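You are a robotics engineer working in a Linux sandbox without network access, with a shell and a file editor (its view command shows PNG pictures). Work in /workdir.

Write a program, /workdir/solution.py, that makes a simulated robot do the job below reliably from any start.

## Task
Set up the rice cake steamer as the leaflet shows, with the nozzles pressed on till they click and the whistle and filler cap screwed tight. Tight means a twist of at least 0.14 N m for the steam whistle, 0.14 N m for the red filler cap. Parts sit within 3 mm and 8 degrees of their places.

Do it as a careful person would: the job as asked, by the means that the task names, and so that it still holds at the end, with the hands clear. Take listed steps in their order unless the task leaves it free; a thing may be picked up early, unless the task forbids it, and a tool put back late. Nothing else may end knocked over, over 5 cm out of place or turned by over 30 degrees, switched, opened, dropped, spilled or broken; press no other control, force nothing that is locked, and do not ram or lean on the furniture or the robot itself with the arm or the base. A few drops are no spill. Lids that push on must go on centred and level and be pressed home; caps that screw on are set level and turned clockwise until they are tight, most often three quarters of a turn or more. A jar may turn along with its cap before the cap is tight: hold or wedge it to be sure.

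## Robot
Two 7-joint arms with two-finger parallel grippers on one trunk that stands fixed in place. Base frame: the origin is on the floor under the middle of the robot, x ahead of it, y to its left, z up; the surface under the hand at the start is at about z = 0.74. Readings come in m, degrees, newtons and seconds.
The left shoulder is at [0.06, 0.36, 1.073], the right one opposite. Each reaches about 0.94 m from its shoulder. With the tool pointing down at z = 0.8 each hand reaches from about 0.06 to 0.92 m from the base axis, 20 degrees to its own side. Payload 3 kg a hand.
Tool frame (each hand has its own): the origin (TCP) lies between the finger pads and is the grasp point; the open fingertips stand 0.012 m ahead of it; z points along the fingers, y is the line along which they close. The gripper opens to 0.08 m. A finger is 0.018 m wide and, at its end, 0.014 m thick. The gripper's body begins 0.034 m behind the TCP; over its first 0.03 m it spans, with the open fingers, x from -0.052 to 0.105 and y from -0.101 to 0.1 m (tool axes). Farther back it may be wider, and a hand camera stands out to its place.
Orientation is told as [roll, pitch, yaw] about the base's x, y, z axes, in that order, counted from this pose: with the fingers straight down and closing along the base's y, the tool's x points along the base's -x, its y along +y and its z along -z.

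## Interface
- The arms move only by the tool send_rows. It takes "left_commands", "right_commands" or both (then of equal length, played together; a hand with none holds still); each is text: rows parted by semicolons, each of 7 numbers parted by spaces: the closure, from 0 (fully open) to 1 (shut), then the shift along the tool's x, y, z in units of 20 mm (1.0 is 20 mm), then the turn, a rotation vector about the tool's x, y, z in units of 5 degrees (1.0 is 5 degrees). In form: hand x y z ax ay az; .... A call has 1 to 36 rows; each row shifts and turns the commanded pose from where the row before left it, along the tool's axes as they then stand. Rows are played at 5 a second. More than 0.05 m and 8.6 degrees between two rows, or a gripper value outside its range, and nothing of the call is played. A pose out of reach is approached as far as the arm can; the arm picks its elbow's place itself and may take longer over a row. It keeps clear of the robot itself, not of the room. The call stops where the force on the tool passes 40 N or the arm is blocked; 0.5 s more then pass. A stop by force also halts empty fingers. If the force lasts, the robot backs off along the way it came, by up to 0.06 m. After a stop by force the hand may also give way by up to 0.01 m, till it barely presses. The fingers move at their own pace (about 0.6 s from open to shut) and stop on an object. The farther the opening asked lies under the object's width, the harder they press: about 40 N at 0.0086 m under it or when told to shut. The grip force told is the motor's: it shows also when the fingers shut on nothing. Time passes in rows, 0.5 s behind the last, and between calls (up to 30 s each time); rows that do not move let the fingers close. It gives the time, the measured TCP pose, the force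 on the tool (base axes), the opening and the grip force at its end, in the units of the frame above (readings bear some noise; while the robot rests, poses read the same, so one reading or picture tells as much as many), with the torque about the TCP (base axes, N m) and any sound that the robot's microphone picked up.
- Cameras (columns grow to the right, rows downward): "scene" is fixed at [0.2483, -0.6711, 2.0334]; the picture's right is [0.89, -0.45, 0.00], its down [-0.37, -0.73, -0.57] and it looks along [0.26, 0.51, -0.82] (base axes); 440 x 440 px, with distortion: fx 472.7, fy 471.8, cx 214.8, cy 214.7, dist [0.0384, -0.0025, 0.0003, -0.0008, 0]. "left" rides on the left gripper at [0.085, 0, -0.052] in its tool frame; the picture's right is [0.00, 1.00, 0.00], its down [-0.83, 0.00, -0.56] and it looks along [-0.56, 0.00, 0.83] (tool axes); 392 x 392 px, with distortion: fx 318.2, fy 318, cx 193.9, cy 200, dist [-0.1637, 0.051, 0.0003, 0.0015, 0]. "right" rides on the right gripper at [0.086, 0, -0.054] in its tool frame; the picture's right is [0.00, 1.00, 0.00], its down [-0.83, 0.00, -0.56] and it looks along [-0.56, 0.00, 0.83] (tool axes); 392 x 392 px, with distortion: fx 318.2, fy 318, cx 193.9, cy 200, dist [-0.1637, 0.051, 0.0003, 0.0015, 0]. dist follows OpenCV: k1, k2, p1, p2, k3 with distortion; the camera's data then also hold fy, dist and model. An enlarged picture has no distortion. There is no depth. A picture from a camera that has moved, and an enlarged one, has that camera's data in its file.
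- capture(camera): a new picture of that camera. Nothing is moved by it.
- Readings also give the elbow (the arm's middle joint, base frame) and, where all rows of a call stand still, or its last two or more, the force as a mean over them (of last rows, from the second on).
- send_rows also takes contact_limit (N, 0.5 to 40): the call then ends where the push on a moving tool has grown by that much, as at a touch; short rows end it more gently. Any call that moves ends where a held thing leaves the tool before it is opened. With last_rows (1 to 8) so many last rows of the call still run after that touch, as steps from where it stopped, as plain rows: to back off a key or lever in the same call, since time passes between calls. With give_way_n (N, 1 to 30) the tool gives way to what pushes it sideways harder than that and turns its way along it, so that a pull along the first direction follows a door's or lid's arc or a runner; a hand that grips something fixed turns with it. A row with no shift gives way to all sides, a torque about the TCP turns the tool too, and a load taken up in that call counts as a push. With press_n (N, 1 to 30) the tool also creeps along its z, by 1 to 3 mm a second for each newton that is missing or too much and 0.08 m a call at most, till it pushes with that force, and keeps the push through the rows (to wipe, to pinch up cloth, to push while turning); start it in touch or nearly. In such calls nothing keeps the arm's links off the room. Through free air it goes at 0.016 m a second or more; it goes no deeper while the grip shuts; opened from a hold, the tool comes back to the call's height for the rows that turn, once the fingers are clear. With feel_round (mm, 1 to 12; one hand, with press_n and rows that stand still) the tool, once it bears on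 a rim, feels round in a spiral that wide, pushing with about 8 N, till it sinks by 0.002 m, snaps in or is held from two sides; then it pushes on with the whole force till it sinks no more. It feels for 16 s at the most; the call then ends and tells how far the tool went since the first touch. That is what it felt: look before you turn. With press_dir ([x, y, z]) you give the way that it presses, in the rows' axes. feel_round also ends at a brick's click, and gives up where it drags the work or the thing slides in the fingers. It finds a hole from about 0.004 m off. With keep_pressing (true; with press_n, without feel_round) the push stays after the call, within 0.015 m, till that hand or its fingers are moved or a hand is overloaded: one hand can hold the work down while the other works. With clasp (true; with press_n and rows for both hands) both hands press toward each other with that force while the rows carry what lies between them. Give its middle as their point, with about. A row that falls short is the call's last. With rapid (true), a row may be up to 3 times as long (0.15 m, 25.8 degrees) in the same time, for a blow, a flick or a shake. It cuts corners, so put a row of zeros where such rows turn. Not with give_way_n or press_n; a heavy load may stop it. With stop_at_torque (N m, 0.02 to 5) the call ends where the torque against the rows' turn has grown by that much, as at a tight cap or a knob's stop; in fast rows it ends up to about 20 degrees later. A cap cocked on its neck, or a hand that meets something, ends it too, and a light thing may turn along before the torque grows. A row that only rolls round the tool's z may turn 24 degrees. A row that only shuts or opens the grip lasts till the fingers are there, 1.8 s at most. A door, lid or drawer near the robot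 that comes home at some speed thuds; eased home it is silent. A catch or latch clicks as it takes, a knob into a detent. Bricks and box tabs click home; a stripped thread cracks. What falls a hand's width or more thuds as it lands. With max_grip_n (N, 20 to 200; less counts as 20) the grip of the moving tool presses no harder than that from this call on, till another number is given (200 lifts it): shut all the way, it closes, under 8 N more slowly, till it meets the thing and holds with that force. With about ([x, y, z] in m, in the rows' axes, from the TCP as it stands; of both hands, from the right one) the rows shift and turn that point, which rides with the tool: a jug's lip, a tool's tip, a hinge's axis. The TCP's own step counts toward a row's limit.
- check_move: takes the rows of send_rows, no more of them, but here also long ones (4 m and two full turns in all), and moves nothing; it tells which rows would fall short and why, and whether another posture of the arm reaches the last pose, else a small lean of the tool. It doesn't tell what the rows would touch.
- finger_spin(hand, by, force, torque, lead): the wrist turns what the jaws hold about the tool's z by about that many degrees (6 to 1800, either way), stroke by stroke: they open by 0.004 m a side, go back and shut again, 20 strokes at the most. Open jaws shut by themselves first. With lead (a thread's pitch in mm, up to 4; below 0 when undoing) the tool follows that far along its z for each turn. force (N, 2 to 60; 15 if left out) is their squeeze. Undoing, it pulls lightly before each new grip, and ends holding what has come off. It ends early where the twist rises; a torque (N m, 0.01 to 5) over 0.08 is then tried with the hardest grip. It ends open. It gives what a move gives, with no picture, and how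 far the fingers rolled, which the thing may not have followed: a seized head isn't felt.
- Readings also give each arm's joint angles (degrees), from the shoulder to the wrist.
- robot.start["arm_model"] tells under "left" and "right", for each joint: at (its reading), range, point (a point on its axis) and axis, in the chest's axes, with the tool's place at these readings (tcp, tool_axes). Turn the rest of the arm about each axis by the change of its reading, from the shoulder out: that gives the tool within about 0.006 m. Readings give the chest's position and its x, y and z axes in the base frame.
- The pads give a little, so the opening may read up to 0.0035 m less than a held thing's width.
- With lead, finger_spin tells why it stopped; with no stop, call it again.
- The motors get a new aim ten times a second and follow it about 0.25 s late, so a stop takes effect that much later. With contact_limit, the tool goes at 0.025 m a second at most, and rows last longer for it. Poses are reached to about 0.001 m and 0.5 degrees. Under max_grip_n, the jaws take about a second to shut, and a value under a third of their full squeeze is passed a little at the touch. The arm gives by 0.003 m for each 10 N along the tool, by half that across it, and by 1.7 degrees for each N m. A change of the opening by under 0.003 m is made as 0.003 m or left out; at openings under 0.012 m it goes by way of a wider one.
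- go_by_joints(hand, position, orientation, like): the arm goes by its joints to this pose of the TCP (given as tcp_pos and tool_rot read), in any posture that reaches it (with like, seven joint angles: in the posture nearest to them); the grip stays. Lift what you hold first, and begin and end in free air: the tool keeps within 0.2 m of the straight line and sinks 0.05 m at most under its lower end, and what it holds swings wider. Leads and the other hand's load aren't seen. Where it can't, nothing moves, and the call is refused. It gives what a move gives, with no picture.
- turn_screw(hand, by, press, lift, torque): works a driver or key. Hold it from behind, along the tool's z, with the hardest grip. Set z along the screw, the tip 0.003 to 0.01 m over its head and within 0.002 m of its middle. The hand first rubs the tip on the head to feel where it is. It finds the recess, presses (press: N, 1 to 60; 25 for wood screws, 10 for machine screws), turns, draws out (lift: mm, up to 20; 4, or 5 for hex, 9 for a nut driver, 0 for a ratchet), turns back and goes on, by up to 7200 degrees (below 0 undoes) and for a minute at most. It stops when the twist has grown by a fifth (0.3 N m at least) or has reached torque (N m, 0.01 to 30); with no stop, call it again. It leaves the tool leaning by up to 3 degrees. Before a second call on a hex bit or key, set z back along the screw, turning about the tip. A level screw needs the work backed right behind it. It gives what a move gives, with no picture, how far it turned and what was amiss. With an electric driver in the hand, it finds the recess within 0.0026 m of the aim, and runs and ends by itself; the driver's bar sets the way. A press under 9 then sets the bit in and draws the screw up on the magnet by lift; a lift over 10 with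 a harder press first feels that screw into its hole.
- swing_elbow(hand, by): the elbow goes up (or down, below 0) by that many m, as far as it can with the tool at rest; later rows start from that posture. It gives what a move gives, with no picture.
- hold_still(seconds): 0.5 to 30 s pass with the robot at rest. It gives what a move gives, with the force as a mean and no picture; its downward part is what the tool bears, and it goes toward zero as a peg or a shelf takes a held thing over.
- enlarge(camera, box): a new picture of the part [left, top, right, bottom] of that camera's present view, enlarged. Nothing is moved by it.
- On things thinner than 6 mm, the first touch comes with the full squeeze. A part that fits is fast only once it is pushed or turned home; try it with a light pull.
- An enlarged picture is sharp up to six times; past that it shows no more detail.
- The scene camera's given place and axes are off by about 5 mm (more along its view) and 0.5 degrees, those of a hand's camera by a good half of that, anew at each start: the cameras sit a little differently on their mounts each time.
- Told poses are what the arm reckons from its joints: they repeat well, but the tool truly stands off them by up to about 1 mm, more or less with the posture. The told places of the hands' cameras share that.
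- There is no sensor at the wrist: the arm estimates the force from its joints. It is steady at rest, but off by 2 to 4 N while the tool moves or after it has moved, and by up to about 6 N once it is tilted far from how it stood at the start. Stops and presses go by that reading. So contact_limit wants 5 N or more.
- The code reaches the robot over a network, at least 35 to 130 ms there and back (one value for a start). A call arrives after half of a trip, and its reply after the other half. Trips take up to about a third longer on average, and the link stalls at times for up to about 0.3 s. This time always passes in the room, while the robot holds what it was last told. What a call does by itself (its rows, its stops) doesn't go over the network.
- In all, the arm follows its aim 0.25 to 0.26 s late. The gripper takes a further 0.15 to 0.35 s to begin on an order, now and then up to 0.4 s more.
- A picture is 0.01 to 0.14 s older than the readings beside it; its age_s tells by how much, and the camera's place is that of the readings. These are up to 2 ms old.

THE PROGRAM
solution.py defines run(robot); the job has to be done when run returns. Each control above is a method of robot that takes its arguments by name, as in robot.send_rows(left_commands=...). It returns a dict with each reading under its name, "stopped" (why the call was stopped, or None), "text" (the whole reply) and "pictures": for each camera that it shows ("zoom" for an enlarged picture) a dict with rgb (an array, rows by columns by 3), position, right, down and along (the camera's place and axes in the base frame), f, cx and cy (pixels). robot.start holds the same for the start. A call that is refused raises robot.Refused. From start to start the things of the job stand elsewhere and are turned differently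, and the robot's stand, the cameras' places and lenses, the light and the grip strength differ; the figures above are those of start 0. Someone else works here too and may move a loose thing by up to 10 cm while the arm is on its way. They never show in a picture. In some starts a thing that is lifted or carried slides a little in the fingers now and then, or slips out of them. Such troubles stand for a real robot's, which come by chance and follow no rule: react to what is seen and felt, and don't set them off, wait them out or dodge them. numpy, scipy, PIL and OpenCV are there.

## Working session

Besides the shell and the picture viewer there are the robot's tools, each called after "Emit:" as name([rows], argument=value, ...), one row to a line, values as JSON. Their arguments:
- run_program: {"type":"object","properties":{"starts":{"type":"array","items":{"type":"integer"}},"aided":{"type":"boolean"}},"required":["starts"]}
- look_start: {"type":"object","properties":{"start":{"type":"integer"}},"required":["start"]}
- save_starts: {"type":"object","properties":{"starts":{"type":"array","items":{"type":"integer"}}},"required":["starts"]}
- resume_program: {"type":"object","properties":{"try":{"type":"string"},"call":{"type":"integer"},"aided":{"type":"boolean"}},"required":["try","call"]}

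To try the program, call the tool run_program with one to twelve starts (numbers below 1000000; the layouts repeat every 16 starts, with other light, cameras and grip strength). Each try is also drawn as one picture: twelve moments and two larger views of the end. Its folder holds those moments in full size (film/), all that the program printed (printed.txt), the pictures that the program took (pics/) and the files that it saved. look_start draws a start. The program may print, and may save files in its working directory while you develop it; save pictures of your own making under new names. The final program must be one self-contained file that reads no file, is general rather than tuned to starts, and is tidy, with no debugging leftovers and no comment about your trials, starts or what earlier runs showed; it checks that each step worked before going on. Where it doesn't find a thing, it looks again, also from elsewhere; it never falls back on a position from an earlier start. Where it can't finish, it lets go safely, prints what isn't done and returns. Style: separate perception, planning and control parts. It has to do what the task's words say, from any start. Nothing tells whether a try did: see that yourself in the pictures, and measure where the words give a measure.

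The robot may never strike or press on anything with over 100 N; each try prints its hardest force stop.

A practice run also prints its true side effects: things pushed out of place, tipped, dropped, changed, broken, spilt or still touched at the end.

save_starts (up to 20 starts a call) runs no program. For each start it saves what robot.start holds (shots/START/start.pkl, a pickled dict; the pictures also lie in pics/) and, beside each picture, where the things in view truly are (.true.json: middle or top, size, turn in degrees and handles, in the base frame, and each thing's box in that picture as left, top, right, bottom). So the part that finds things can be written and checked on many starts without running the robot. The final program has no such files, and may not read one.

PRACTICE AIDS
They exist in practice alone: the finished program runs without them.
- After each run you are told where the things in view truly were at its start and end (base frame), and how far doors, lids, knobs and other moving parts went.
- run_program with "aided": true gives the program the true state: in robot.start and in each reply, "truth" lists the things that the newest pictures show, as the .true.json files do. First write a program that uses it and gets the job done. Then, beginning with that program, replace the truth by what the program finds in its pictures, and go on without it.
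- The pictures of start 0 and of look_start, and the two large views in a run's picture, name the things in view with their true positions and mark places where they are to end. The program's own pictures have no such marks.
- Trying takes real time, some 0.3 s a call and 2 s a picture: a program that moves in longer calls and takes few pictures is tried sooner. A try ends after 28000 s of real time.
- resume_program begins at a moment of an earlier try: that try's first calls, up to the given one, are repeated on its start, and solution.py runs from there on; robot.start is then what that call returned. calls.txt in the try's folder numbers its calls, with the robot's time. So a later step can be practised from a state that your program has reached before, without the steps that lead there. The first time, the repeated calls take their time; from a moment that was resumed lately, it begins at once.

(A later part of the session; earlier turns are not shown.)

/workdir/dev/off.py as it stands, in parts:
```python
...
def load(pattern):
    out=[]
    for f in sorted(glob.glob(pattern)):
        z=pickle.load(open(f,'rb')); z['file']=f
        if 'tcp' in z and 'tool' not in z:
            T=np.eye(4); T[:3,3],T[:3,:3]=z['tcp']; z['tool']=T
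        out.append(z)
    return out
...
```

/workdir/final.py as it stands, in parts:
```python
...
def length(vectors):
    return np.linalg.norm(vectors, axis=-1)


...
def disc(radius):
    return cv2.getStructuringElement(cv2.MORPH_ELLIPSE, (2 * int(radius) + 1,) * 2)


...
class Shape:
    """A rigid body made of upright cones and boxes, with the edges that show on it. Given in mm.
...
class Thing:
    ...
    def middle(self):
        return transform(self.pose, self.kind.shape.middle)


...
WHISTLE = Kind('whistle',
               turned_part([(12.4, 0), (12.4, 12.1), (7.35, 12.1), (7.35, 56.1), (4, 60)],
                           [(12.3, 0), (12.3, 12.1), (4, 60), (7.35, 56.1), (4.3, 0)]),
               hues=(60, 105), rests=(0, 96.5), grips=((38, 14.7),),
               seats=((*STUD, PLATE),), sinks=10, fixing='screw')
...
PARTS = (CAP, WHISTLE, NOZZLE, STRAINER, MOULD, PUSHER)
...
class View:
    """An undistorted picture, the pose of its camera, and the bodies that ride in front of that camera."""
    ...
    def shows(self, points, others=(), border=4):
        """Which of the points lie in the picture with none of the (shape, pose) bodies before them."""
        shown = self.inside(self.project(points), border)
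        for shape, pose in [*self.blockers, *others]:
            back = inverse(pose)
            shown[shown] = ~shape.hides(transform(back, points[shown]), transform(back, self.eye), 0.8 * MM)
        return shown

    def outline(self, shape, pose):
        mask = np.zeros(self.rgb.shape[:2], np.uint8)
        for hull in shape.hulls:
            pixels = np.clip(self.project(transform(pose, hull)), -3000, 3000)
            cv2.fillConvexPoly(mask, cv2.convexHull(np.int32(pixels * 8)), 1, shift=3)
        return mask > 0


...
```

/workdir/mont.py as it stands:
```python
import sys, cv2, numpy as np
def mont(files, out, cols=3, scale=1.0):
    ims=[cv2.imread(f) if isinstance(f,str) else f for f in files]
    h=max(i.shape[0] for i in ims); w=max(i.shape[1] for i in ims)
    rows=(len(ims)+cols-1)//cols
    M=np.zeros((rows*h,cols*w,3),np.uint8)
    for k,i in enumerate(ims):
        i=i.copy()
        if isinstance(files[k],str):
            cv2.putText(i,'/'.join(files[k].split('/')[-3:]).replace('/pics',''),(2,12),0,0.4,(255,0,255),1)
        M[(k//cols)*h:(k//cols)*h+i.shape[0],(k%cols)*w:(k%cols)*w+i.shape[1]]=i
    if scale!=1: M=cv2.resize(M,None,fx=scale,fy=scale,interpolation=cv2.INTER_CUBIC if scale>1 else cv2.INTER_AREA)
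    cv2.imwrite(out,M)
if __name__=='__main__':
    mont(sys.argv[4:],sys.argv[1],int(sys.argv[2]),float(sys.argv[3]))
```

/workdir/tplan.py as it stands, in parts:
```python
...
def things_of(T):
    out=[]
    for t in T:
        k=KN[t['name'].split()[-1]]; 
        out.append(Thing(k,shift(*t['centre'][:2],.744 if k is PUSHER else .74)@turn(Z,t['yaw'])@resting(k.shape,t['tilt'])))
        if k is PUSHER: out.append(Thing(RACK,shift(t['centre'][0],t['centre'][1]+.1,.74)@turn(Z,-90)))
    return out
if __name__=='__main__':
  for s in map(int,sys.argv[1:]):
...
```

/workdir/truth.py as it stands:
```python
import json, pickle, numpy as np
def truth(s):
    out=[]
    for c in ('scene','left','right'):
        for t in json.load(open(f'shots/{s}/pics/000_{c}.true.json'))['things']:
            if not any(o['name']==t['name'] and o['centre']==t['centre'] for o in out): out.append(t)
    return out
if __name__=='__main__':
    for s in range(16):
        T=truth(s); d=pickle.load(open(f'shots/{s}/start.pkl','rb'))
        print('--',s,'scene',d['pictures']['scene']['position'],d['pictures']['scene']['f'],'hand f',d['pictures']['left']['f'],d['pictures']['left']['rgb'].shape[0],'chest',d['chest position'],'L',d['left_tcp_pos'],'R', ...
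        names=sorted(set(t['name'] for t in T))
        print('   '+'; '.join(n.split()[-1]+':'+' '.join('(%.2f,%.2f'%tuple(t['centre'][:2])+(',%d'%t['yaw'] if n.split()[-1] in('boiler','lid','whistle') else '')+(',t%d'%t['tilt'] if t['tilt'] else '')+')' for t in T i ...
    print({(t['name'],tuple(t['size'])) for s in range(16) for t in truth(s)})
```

Emit:
run_program(starts=[24,25,26,27,28,29,30,31], aided=true)

```text
start 24: the program ran to its end; ended at 32 s after 74 calls; force stops 0; side effects: none; picture: runs/009_start24/film.png
truly, at the start (base frame, m): steamer boiler middle [0.634, 0.158, 0.782], turned -88.0 degrees; steamer lid middle [0.683, 0.53, 0.76], turned -91.0 degrees; cake strainer middle [0.711, -0.273, 0.748], turned -47.0 degrees; bamboo mould middle [0.539, -0.037, 0.776], turned -29.0 degrees; cake strainer middle [0.858, -0.097, 0.748], turned -141.0 degrees; bamboo mould middle [0.795, 0.155, 0.776], turned -23.0 degrees; cake strainer middle [0.639, -0.313, 0.748], turned 159.0 degrees; bamboo mould middle [0.528, -0.182, 0.776], turned -164.0 degrees; cake strainer middle [0.807, -0.108, 0.748], turned 27.0 degrees; bamboo mould middle [0.434, -0.234, 0.776], turned -78.0 degrees; cake pusher middle [0.663, -0.243, 0.803], turned -93.0 degrees; steam nozzle middle [0.507, 0.062, 0.749], turned -100.0 degrees; steam nozzle middle [0.548, 0.391, 0.749], turned 127.0 degrees; steam nozzle middle [0.518, 0.135, 0.749], turned 69.0 degrees; steam nozzle middle [0.404, 0.216, 0.749], turned 82.0 degrees; steam whistle middle [0.765, -0.107, 0.75], turned 72.0 degrees
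truly, at the end (base frame, m): steamer boiler middle [0.634, 0.158, 0.782], turned -88.0 degrees; steamer lid middle [0.683, 0.53, 0.76], turned -91.0 degrees; cake strainer middle [0.711, -0.273, 0.748], turned -47.0 degrees; bamboo mould middle [0.539, -0.037, 0.776], turned -29.0 degrees; cake strainer middle [0.858, -0.097, 0.748], turned -141.0 degrees; bamboo mould middle [0.795, 0.155, 0.776], turned -23.0 degrees; cake strainer middle [0.639, -0.313, 0.748], turned 159.0 degrees; bamboo mould middle [0.528, -0.182, 0.776], turned -164.0 degrees; cake strainer middle [0.807, -0.108, 0.748], turned 27.0 degrees; bamboo mould middle [0.434, -0.234, 0.776], turned -78.0 degrees; cake pusher middle [0.663, -0.243, 0.803], turned -93.0 degrees; steam nozzle middle [0.507, 0.062, 0.749], turned -100.0 degrees; steam nozzle middle [0.548, 0.391, 0.749], turned 127.0 degrees; steam nozzle middle [0.518, 0.135, 0.749], turned 69.0 degrees; steam nozzle middle [0.404, 0.216, 0.749], turned 82.0 degrees; steam whistle middle [0.765, -0.107, 0.75], turned 72.0 degrees

start 25: the program ran to its end; ended at 36 s after 74 calls; force stops 0; side effects: none; picture: runs/009_start25/film.png
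truly, at the start (base frame, m): steamer boiler middle [0.556, 0.111, 0.782], turned -175.0 degrees; steamer lid middle [0.738, 0.423, 0.76], turned 76.0 degrees; cake strainer middle [0.587, -0.452, 0.748], turned 12.0 degrees; bamboo mould middle [0.519, -0.339, 0.776], turned 168.0 degrees; cake strainer middle [0.602, -0.166, 0.748], turned -77.0 degrees; bamboo mould middle [0.844, -0.397, 0.776], turned -7.0 degrees; cake strainer middle [0.771, -0.244, 0.748], turned -40.0 degrees; bamboo mould middle [0.339, -0.121, 0.776], turned 39.0 degrees; cake strainer middle [0.683, -0.426, 0.748], turned -165.0 degrees; bamboo mould middle [0.817, -0.314, 0.776], turned -108.0 degrees; cake pusher middle [0.665, -0.36, 0.803], turned -101.0 degrees; steam nozzle middle [0.589, 0.346, 0.749], turned 135.0 degrees; steam nozzle middle [0.509, 0.236, 0.749], turned -124.0 degrees; steam nozzle middle [0.432, 0.44, 0.749], turned -51.0 degrees; steam nozzle middle [0.515, 0.341, 0.749], turned 5.0 degrees; steam whistle middle [0.482, -0.06, 0.75], turned 48.0 degrees
truly, at the end (base frame, m): steamer boiler middle [0.556, 0.111, 0.782], turned -175.0 degrees; steamer lid middle [0.738, 0.423, 0.76], turned 76.0 degrees; cake strainer middle [0.587, -0.452, 0.748], turned 12.0 degrees; bamboo mould middle [0.519, -0.339, 0.776], turned 168.0 degrees; cake strainer middle [0.602, -0.166, 0.748], turned -77.0 degrees; bamboo mould middle [0.844, -0.397, 0.776], turned -7.0 degrees; cake strainer middle [0.771, -0.244, 0.748], turned -40.0 degrees; bamboo mould middle [0.339, -0.121, 0.776], turned 39.0 degrees; cake strainer middle [0.683, -0.426, 0.748], turned -165.0 degrees; bamboo mould middle [0.817, -0.314, 0.776], turned -108.0 degrees; cake pusher middle [0.665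, -0.36, 0.803], turned -101.0 degrees; steam nozzle middle [0.589, 0.346, 0.749], turned 135.0 degrees; steam nozzle middle [0.509, 0.236, 0.749], turned -124.0 degrees; steam nozzle middle [0.432, 0.44, 0.749], turned -51.0 degrees; steam nozzle middle [0.515, 0.341, 0.749], turned 5.0 degrees; steam whistle middle [0.482, -0.06, 0.75], turned 48.0 degrees

start 26: the program ran to its end; ended at 37 s after 74 calls; force stops 0; side effects: none; picture: runs/009_start26/film.png
truly, at the start (base frame, m): steamer boiler middle [0.66, 0.002, 0.782], turned -90.0 degrees; steamer lid middle [0.818, 0.38, 0.76], turned 50.0 degrees; cake strainer middle [0.478, -0.015, 0.748], turned -4.0 degrees; bamboo mould middle [0.799, -0.161, 0.776], turned -36.0 degrees; cake strainer middle [0.613, -0.515, 0.748], turned 62.0 degrees; bamboo mould middle [0.48, -0.197, 0.776], turned -18.0 degrees; cake strainer middle [0.616, -0.206, 0.748], turned -143.0 degrees; bamboo mould middle [0.809, -0.341, 0.776], turned 0.0 degrees; cake strainer middle [0.801, -0.41, 0.748], turned 155.0 degrees; bamboo mould middle [0.456, -0.102, 0.776], turned -12.0 degrees; cake pusher middle [0.708, -0.403, 0.803], turned -89.0 degrees; steam nozzle middle [0.793, 0.095, 0.749], turned -108.0 degrees; steam nozzle middle [0.598, 0.277, 0.749], turned 38.0 degrees; steam nozzle middle [0.562, 0.394, 0.749], turned -27.0 degrees; steam nozzle middle [0.392, 0.168, 0.749], turned 52.0 degrees; steam whistle middle [0.878, -0.275, 0.75], turned 51.0 degrees
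truly, at the end (base frame, m): steamer boiler middle [0.66, 0.002, 0.782], turned -90.0 degrees; steamer lid middle [0.818, 0.38, 0.76], turned 50.0 degrees; cake strainer middle [0.478, -0.015, 0.748], turned -4.0 degrees; bamboo mould middle [0.799, -0.161, 0.776], turned -36.0 degrees; cake strainer middle [0.613, -0.515, 0.748], turned 62.0 degrees; bamboo mould middle [0.48, -0.197, 0.776], turned -18.0 degrees; cake strainer middle [0.616, -0.206, 0.748], turned -143.0 degrees; bamboo mould middle [0.809, -0.341, 0.776], turned 0.0 degrees; cake strainer middle [0.801, -0.41, 0.748], turned 155.0 degrees; bamboo mould middle [0.456, -0.102, 0.776], turned -12.0 degrees; cake pusher middle [0.708, -0.403, 0.803], turned -89.0 degrees; steam nozzle middle [0.793, 0.095, 0.749], turned -108.0 degrees; steam nozzle middle [0.598, 0.277, 0.749], turned 38.0 degrees; steam nozzle middle [0.562, 0.394, 0.749], turned -27.0 degrees; steam nozzle middle [0.392, 0.168, 0.749], turned 52.0 degrees; steam whistle middle [0.878, -0.275, 0.75], turned 51.0 degrees

start 27: the program ran to its end; ended at 31 s after 74 calls; force stops 0; side effects: none; picture: runs/009_start27/film.png
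truly, at the start (base frame, m): steamer boiler middle [0.669, 0.195, 0.782], turned 178.0 degrees; steamer lid middle [0.764, 0.484, 0.76], turned 54.0 degrees; cake strainer middle [0.798, -0.231, 0.763], turned 54.0 degrees; bamboo mould middle [0.563, 0.034, 0.776], turned 8.0 degrees; cake strainer middle [0.582, -0.382, 0.748], turned -16.0 degrees; bamboo mould middle [0.522, -0.234, 0.776], turned 141.0 degrees; cake strainer middle [0.554, -0.047, 0.748], turned 52.0 degrees; bamboo mould middle [0.77, -0.316, 0.776], turned 40.0 degrees; cake strainer middle [0.746, -0.175, 0.748], turned 82.0 degrees; bamboo mould middle [0.885, -0.253, 0.776], turned 39.0 degrees; cake pusher middle [0.664, -0.297, 0.803], turned -79.0 degrees; steam nozzle middle [0.458, -0.006, 0.749], turned -139.0 degrees; steam nozzle middle [0.471, 0.072, 0.749], turned 121.0 degrees; steam nozzle middle [0.579, 0.326, 0.749], turned 170.0 degrees; steam nozzle middle [0.365, 0.169, 0.749], turned 29.0 degrees; steam whistle middle [0.65, 0.037, 0.75], turned 91.0 degrees
truly, at the end (base frame, m): steamer boiler middle [0.669, 0.195, 0.782], turned 178.0 degrees; steamer lid middle [0.764, 0.484, 0.76], turned 54.0 degrees; cake strainer middle [0.798, -0.231, 0.763], turned 54.0 degrees; bamboo mould middle [0.563, 0.034, 0.776], turned 8.0 degrees; cake strainer middle [0.582, -0.382, 0.748], turned -16.0 degrees; bamboo mould middle [0.522, -0.234, 0.776], turned 141.0 degrees; cake strainer middle [0.554, -0.047, 0.748], turned 52.0 degrees; bamboo mould middle [0.77, -0.316, 0.776], turned 40.0 degrees; cake strainer middle [0.746, -0.175, 0.748], turned 82.0 degrees; bamboo mould middle [0.885, -0.253, 0.776], turned 39.0 degrees; cake pusher middle [0.664, -0.297, 0.803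], turned -79.0 degrees; steam nozzle middle [0.458, -0.006, 0.749], turned -139.0 degrees; steam nozzle middle [0.471, 0.072, 0.749], turned 121.0 degrees; steam nozzle middle [0.579, 0.326, 0.749], turned 170.0 degrees; steam nozzle middle [0.365, 0.169, 0.749], turned 29.0 degrees; red filler cap middle [0.784, -0.235, 0.747], turned 81.0 degrees

start 28: the program ran to its end; ended at 32 s after 74 calls; force stops 0; side effects: none; picture: runs/009_start28/film.png
truly, at the start (base frame, m): steamer boiler middle [0.606, 0.113, 0.782], turned -92.0 degrees; steamer lid middle [0.85, 0.439, 0.76], turned 170.0 degrees; cake strainer middle [0.538, -0.161, 0.748], turned -35.0 degrees; bamboo mould middle [0.483, 0.005, 0.776], turned 17.0 degrees; cake strainer middle [0.896, -0.221, 0.748], turned 136.0 degrees; bamboo mould middle [0.818, -0.34, 0.776], turned 174.0 degrees; cake strainer middle [0.726, -0.248, 0.753], turned -141.0 degrees; bamboo mould middle [0.363, -0.238, 0.776], turned 178.0 degrees; cake strainer middle [0.796, -0.257, 0.748], turned 155.0 degrees; bamboo mould middle [0.746, -0.365, 0.776], turned -23.0 degrees; cake pusher middle [0.667, -0.302, 0.803], turned -93.0 degrees; steam nozzle middle [0.632, 0.356, 0.749], turned 62.0 degrees; steam nozzle middle [0.448, 0.161, 0.749], turned -68.0 degrees; steam nozzle middle [0.485, 0.533, 0.749], turned 162.0 degrees; steam nozzle middle [0.44, 0.239, 0.749], turned 51.0 degrees; steam whistle middle [0.743, -0.041, 0.75], turned 81.0 degrees
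truly, at the end (base frame, m): steamer boiler middle [0.606, 0.113, 0.782], turned -92.0 degrees; steamer lid middle [0.85, 0.439, 0.76], turned 170.0 degrees; cake strainer middle [0.538, -0.161, 0.748], turned -35.0 degrees; cake strainer middle [0.896, -0.221, 0.748], turned 136.0 degrees; bamboo mould middle [0.818, -0.34, 0.776], turned 174.0 degrees; cake strainer middle [0.726, -0.248, 0.753], turned -141.0 degrees; bamboo mould middle [0.363, -0.238, 0.776], turned 178.0 degrees; cake strainer middle [0.796, -0.257, 0.748], turned 155.0 degrees; bamboo mould middle [0.746, -0.365, 0.776], turned -23.0 degrees; cake pusher middle [0.667, -0.302, 0.803], turned -93.0 degrees; steam nozzle middle [0.632, 0.356, 0.749], turned 62.0 degrees; steam nozzle middle [0.448, 0.161, 0.749], turned -68.0 degrees; steam nozzle middle [0.485, 0.533, 0.749], turned 162.0 degrees; steam nozzle middle [0.44, 0.239, 0.749], turned 51.0 degrees; steam whistle middle [0.743, -0.041, 0.75], turned 81.0 degrees; red filler cap middle [0.916, -0.254, 0.747], turned 173.0 degrees

start 29: the program ran to its end; ended at 34 s after 74 calls; force stops 0; side effects: none; picture: runs/009_start29/film.png
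truly, at the start (base frame, m): steamer boiler middle [0.622, -0.014, 0.782], turned -5.0 degrees; steamer lid middle [0.858, 0.34, 0.76], turned -177.0 degrees; cake strainer middle [0.883, -0.369, 0.748], turned 112.0 degrees; bamboo mould middle [0.576, -0.235, 0.776], turned -126.0 degrees; cake strainer middle [0.928, -0.301, 0.748], turned 167.0 degrees; bamboo mould middle [0.776, -0.417, 0.776], turned 173.0 degrees; cake strainer middle [0.522, -0.335, 0.748], turned 119.0 degrees; bamboo mould middle [0.584, -0.428, 0.776], turned -5.0 degrees; cake strainer middle [0.78, -0.487, 0.748], turned 165.0 degrees; bamboo mould middle [0.538, -0.535, 0.776], turned 144.0 degrees; cake pusher middle [0.687, -0.422, 0.803], turned -94.0 degrees; steam nozzle middle [0.628, 0.43, 0.749], turned 87.0 degrees; steam nozzle middle [0.568, 0.185, 0.749], turned -84.0 degrees; steam nozzle middle [0.711, 0.461, 0.749], turned 24.0 degrees; steam nozzle middle [0.528, 0.42, 0.749], turned -63.0 degrees; steam whistle middle [0.856, -0.217, 0.75], turned -99.0 degrees
truly, at the end (base frame, m): steamer boiler middle [0.622, -0.014, 0.782], turned -5.0 degrees; steamer lid middle [0.858, 0.34, 0.76], turned -177.0 degrees; cake strainer middle [0.883, -0.369, 0.748], turned 112.0 degrees; bamboo mould middle [0.576, -0.235, 0.776], turned -126.0 degrees; cake strainer middle [0.928, -0.301, 0.748], turned 167.0 degrees; bamboo mould middle [0.776, -0.417, 0.776], turned 173.0 degrees; cake strainer middle [0.522, -0.335, 0.748], turned 119.0 degrees; bamboo mould middle [0.584, -0.428, 0.776], turned -5.0 degrees; cake strainer middle [0.78, -0.487, 0.748], turned 165.0 degrees; bamboo mould middle [0.538, -0.535, 0.776], turned 144.0 degrees; cake pusher middle [0.687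, -0.422, 0.803], turned -94.0 degrees; steam nozzle middle [0.628, 0.43, 0.749], turned 87.0 degrees; steam nozzle middle [0.568, 0.185, 0.749], turned -84.0 degrees; steam nozzle middle [0.711, 0.461, 0.749], turned 24.0 degrees; steam nozzle middle [0.528, 0.42, 0.749], turned -63.0 degrees; steam whistle middle [0.856, -0.217, 0.75], turned -99.0 degrees

start 30: the program ran to its end; ended at 34 s after 74 calls; force stops 0; side effects: none; picture: runs/009_start30/film.png
truly, at the start (base frame, m): steamer boiler middle [0.601, 0.155, 0.782], turned 6.0 degrees; steamer lid middle [0.766, 0.429, 0.76], turned -81.0 degrees; cake strainer middle [0.514, -0.064, 0.748], turned -117.0 degrees; bamboo mould middle [0.798, 0.064, 0.776], turned 21.0 degrees; cake strainer middle [0.589, 0.0, 0.748], turned -25.0 degrees; bamboo mould middle [0.8, -0.003, 0.776], turned 5.0 degrees; cake strainer middle [0.6, -0.135, 0.748], turned -16.0 degrees; bamboo mould middle [0.495, -0.234, 0.776], turned -132.0 degrees; cake strainer middle [0.818, -0.132, 0.748], turned -106.0 degrees; bamboo mould middle [0.81, -0.39, 0.776], turned -39.0 degrees; cake pusher middle [0.676, -0.239, 0.803], turned -95.0 degrees; steam nozzle middle [0.635, 0.386, 0.749], turned 1.0 degrees; steam nozzle middle [0.62, 0.477, 0.749], turned -6.0 degrees; steam nozzle middle [0.583, 0.572, 0.749], turned 56.0 degrees; steam nozzle middle [0.525, 0.359, 0.749], turned 164.0 degrees; steam whistle middle [0.791, 0.173, 0.75], turned -98.0 degrees
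truly, at the end (base frame, m): steamer boiler middle [0.601, 0.155, 0.782], turned 6.0 degrees; steamer lid middle [0.766, 0.429, 0.76], turned -81.0 degrees; cake strainer middle [0.514, -0.064, 0.748], turned -117.0 degrees; bamboo mould middle [0.798, 0.064, 0.776], turned 21.0 degrees; cake strainer middle [0.589, 0.0, 0.748], turned -25.0 degrees; bamboo mould middle [0.8, -0.003, 0.776], turned 5.0 degrees; cake strainer middle [0.6, -0.135, 0.748], turned -16.0 degrees; bamboo mould middle [0.495, -0.234, 0.776], turned -132.0 degrees; cake strainer middle [0.818, -0.132, 0.748], turned -106.0 degrees; bamboo mould middle [0.81, -0.39, 0.776], turned -39.0 degrees; cake pusher middle [0.676, -0.239, 0.803], turned -95.0 degrees; steam nozzle middle [0.635, 0.386, 0.749], turned 1.0 degrees; steam nozzle middle [0.62, 0.477, 0.749], turned -6.0 degrees; steam nozzle middle [0.583, 0.572, 0.749], turned 56.0 degrees; steam nozzle middle [0.525, 0.359, 0.749], turned 164.0 degrees; steam whistle middle [0.791, 0.173, 0.75], turned -98.0 degrees

start 31: the program ran to its end; ended at 36 s after 74 calls; force stops 0; side effects: none; picture: runs/009_start31/film.png
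truly, at the start (base frame, m): steamer boiler middle [0.608, 0.086, 0.782], turned -179.0 degrees; steamer lid middle [0.679, 0.566, 0.76], turned 68.0 degrees; cake strainer middle [0.588, -0.22, 0.748], turned -15.0 degrees; bamboo mould middle [0.564, -0.052, 0.776], turned 89.0 degrees; cake strainer middle [0.783, -0.203, 0.748], turned 177.0 degrees; bamboo mould middle [0.552, -0.378, 0.776], turned -147.0 degrees; cake strainer middle [0.482, -0.115, 0.748], turned -40.0 degrees; bamboo mould middle [0.412, -0.164, 0.776], turned 33.0 degrees; cake strainer middle [0.507, -0.275, 0.748], turned -2.0 degrees; bamboo mould middle [0.83, -0.27, 0.776], turned -162.0 degrees; cake pusher middle [0.666, -0.33, 0.803], turned -88.0 degrees; steam nozzle middle [0.595, 0.256, 0.749], turned 110.0 degrees; steam nozzle middle [0.701, 0.231, 0.749], turned -102.0 degrees; steam nozzle middle [0.753, 0.347, 0.749], turned -97.0 degrees; steam nozzle middle [0.588, 0.359, 0.749], turned -76.0 degrees; steam whistle middle [0.714, -0.045, 0.75], turned 44.0 degrees
truly, at the end (base frame, m): steamer boiler middle [0.608, 0.086, 0.782], turned -179.0 degrees; steamer lid middle [0.679, 0.566, 0.76], turned 68.0 degrees; cake strainer middle [0.588, -0.22, 0.748], turned -15.0 degrees; bamboo mould middle [0.564, -0.052, 0.776], turned 89.0 degrees; cake strainer middle [0.783, -0.203, 0.748], turned 177.0 degrees; bamboo mould middle [0.552, -0.378, 0.776], turned -147.0 degrees; cake strainer middle [0.482, -0.115, 0.748], turned -40.0 degrees; bamboo mould middle [0.412, -0.164, 0.776], turned 33.0 degrees; cake strainer middle [0.507, -0.275, 0.748], turned -2.0 degrees; bamboo mould middle [0.83, -0.27, 0.776], turned -162.0 degrees; cake pusher middle [0.666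, -0.33, 0.803], turned -88.0 degrees; steam nozzle middle [0.595, 0.256, 0.749], turned 110.0 degrees; steam nozzle middle [0.701, 0.231, 0.749], turned -102.0 degrees; steam nozzle middle [0.753, 0.347, 0.749], turned -97.0 degrees; steam nozzle middle [0.588, 0.359, 0.749], turned -76.0 degrees; steam whistle middle [0.714, -0.045, 0.75], turned 44.0 degrees
```

```bash
cd /workdir; mkdir -p data; for d in runs/008_start* runs/009_start*; do s=${d##*start}; mkdir -p data/$s; cp $d/*.pkl data/$s/; done; cat >> dev/off.py <<'EOF'
def view_of(d):
    if isinstance(d,str): d=pickle.load(open(d,'rb'))
    return View(dict(d,rgb=cv2.imdecode(d['png'],1)[:,:,::-1]),d['camera'],[(Shape(boxes=b),p) for b,p in d['blockers']])
def survey_views(s): return [view_of(f) for f in sorted(glob.glob(f'/workdir/data/{s}/v_*.pkl'))]
EOF
python3 -c "
import sys; sys.path.insert(0,'dev')
from off import *
ims=[]
for s in range(16,32):
    v=view_of(f'data/{s}/v_right1.pkl' if s%2 else f'data/{s}/v_left1.pkl'); ims.append(v.rgb[:,:,::-1])
print(v.rgb.shape,v.focal,v.centre)
mont(ims,'tmp/a.png',4,.5)
"
```

```text
(766, 766, 3) 552.2 [380.3 391.4]
```

View /workdir/tmp/a.png

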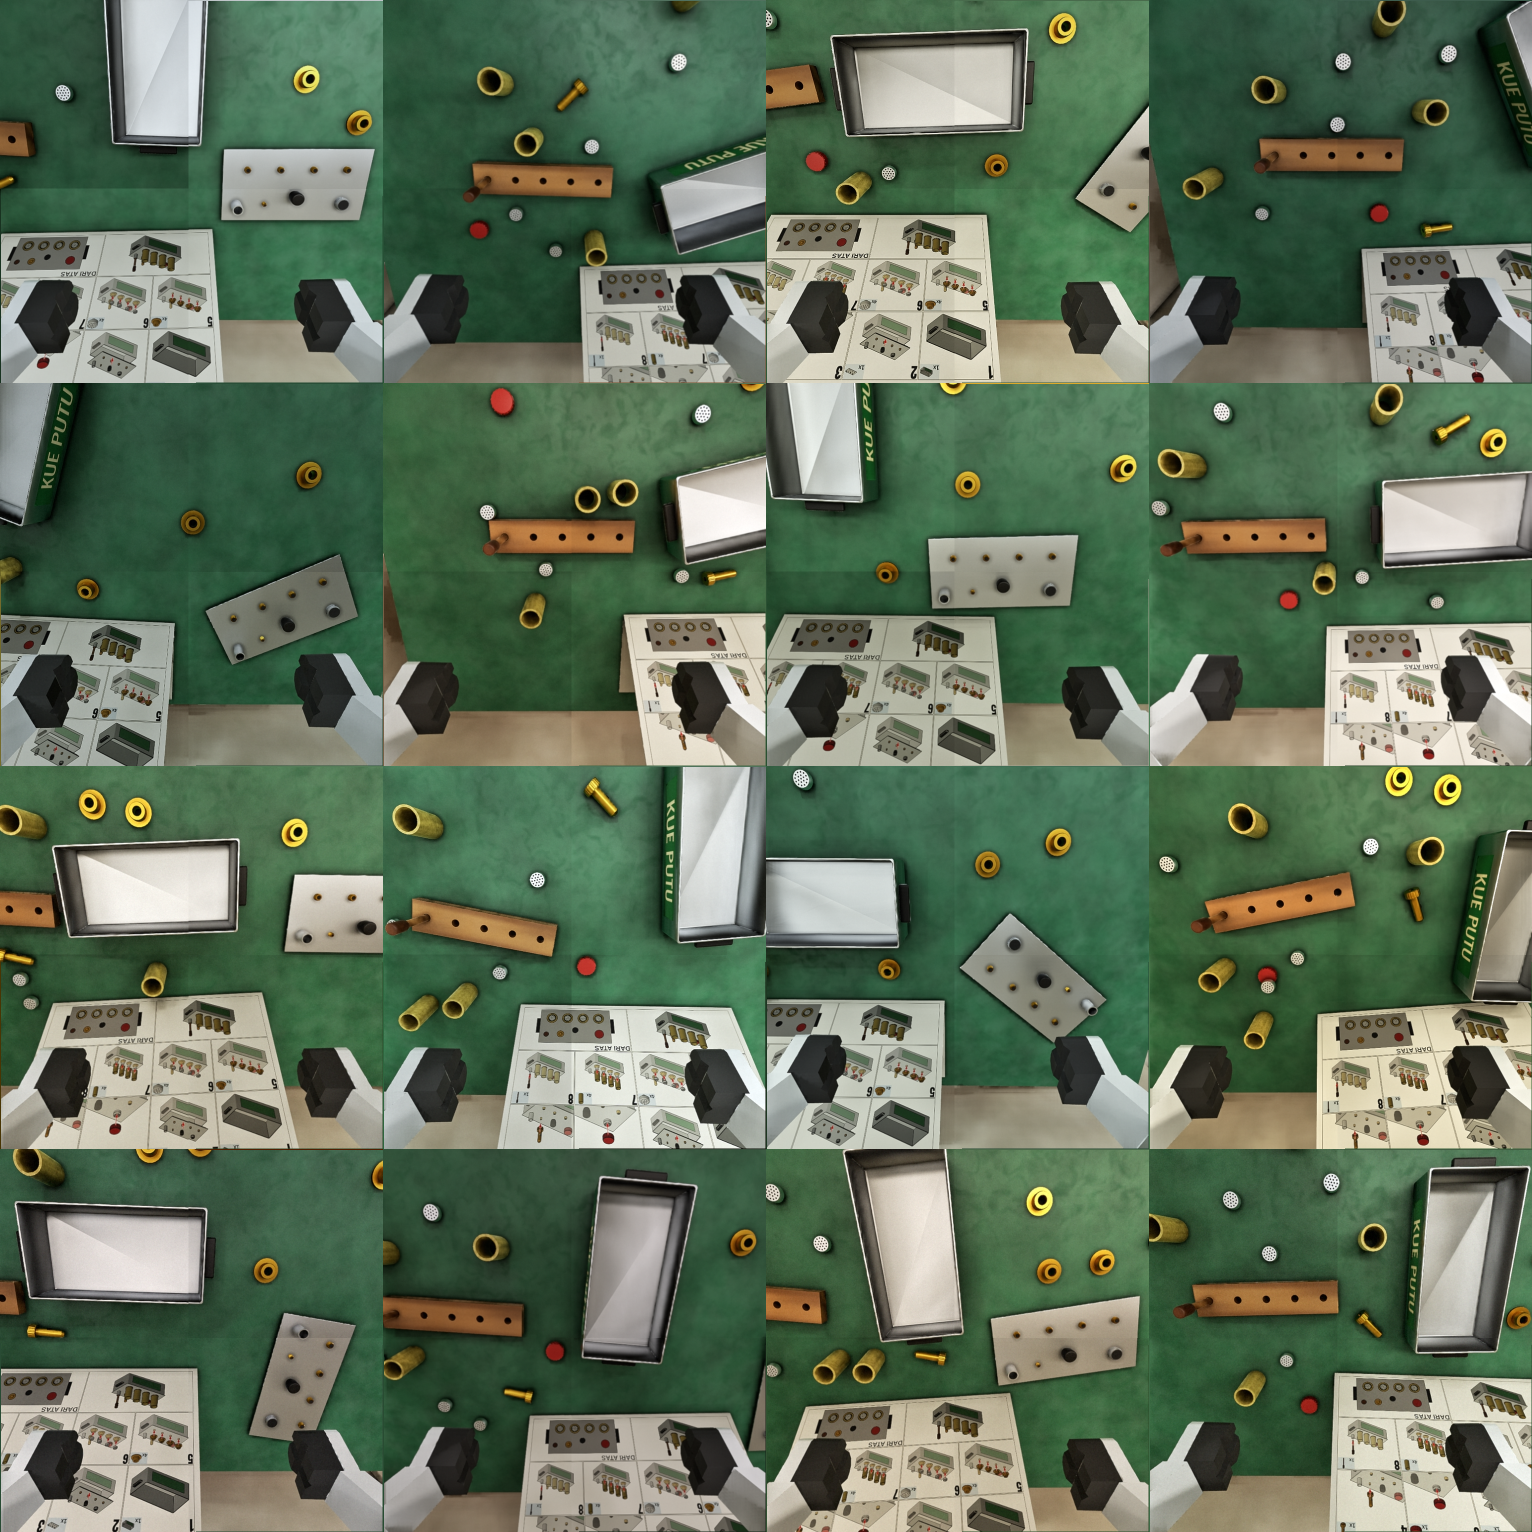

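```bash
cd /workdir; cat > t9.py <<'EOF'
from tplan import *
def uniq(T):
    out=[]
    for t in T:
        if not any(o['name']==t['name'] and length(np.subtract(o['centre'],t['centre']))<.004 for o in out): out.append(t)
    return out
if __name__=='__main__':
  D={}
  for s in range(16,32):
    T=uniq(pickle.load(open(f'data/{s}/truth.pkl','rb'))); V=survey_views(s); th=things_of(T)
    if len(T)!=17 or any(t['tilt']>2 and 'whistle' not in t['name'] for t in T): print(s,len(T),[(t['name'],t['tilt']) for t in T if t['tilt']>2])
    for v in V:
        L=np.log(cv2.GaussianBlur(v.rgb,(0,0),1).astype(np.float32)+8); f=np.dstack([L[...,1]-L[...,0],L[...,1]-L[...,2],v.rgb.max(2)])
        D.setdefault('table',[]).append(np.percentile(f[f[...,0]>.25],[2,50,98],axis=0))
        for t in th:
            if t.kind in PARTS and v.shows(t.middle[None],[o.body for o in th if o is not t],40)[0] and t.kind is not WHISTLE:
                m=cv2.erode(np.uint8(v.outline(*t.body)),disc(3))>0
                if m.sum()>50: D.setdefault(t.kind.name,[]).append(np.percentile(f[m],[25,50,75],axis=0))
  for k,a in D.items():
    a=np.array(a); print(k,len(a))
    for i,n in enumerate('stV'): print('   ',n,'low',np.percentile(a[:,0,i],[2,50]),'med',np.percentile(a[:,1,i],[2,50,98]),'high',np.percentile(a[:,2,i],[50,98]))
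EOF
python3 t9.py
```

```text
16 16 [('steam whistle', 97)]
17 16 [('steam whistle', 97)]
20 16 [('steam whistle', 97)]
22 16 [('cake strainer', 41), ('steam whistle', 97)]Traceback (most recent call last):
  File "/workdir/t9.py", line 10, in <module>
    T=uniq(pickle.load(open(f'data/{s}/truth.pkl','rb'))); V=survey_views(s); th=things_of(T)
                                                                                 ~~~~~~~~~^^^
  File "/workdir/tplan.py", line 8, in things_of
    k=KN[t['name'].split()[-1]];
      ~~^^^^^^^^^^^^^^^^^^^^^^^
KeyError: 'block'
```

```bash
cd /workdir; python3 -c "
import pickle
for s in range(16,32):
    for t in pickle.load(open(f'data/{s}/truth.pkl','rb')):
        if t['name'].split()[-1] not in('nozzle','pusher','boiler','lid','whistle','mould','strainer','cap'): print(s,t['name'],t['centre'],t['size'],t['yaw'],t['tilt'],t['foot_top_z'])
" | sort -u | head -12; sed -i "s/        k=KN\[t\['name'\].split()\[-1\]\]; /        k=KN.get(t['name'].split()[-1])\n        if not k: continue/" tplan.py; python3 t9.py
```

```text
23 strainer block [0.671, -0.251, 0.752] [0.25, 0.056, 0.024] -89.0 0 [0.74, 0.764]
16 16 [('steam whistle', 97)]
17 16 [('steam whistle', 97)]
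20 16 [('steam whistle', 97)]
22 16 [('cake strainer', 41), ('steam whistle', 97)]
23 18 [('steam whistle', 97)]
24 16 [('steam whistle', 97)]
25 16 [('steam whistle', 97)]
27 16 [('steam whistle', 96)]
28 17 [('cake strainer', 90), ('steam whistle', 97)]
29 16 [('steam whistle', 97)]
30 16 [('steam whistle', 97)]
31 16 [('steam whistle', 97)]
table 128
    s low [0.261 0.336] med [0.375 0.464 0.551] high [0.61  0.747]
    t low [0.146 0.259] med [0.232 0.337 0.432] high [0.443 0.584]
    V low [28.54 52.5 ] med [ 74.54 102.   141.46] high [132.   172.46]
strainer 202
    s low [-0.084 -0.01 ] med [-0.068 -0.005  0.034] high [0.011 0.132]
    t low [-0.01   0.042] med [-0.008  0.05   0.203] high [0.063 0.284]
    V low [ 62.16 127.25] med [105.18 190.5  245.98] high [208.125 255.   ]
nozzle 199
    s low [-0.579 -0.364] med [-0.488 -0.275 -0.034] high [-0.229 -0.004]
    t low [0.714 1.099] med [0.812 1.224 1.498] high [1.416 1.758]
    V low [ 58. 103.] med [ 90.88 163.   251.04] high [201. 255.]
mould 174
    s low [-0.281 -0.188] med [-0.194 -0.117 -0.053] high [-0.088  0.006]
    t low [0.288 0.68 ] med [0.575 0.839 1.013] high [0.94  1.126]
    V low [ 5.46 39.  ] med [ 36.38  92.   136.54] high [134.   166.24]
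pusher 50
    s low [-0.641 -0.535] med [-0.588 -0.498 -0.358] high [-0.431 -0.059]
    t low [0.259 0.456] med [0.36  0.575 0.694] high [0.671 0.803]
    V low [26.76 46.5 ] med [ 43.46  74.5  108.04] high [ 94.   115.12]
filler cap 14
    s low [-1.441 -1.265] med [-1.42  -1.25  -0.998] high [-1.209 -0.903]
    t low [0.055 0.157] med [0.065 0.168 0.225] high [0.182 0.239]
    V low [115.455 172.375] med [127.86 182.5  202.66] high [184.5 205.7]
```

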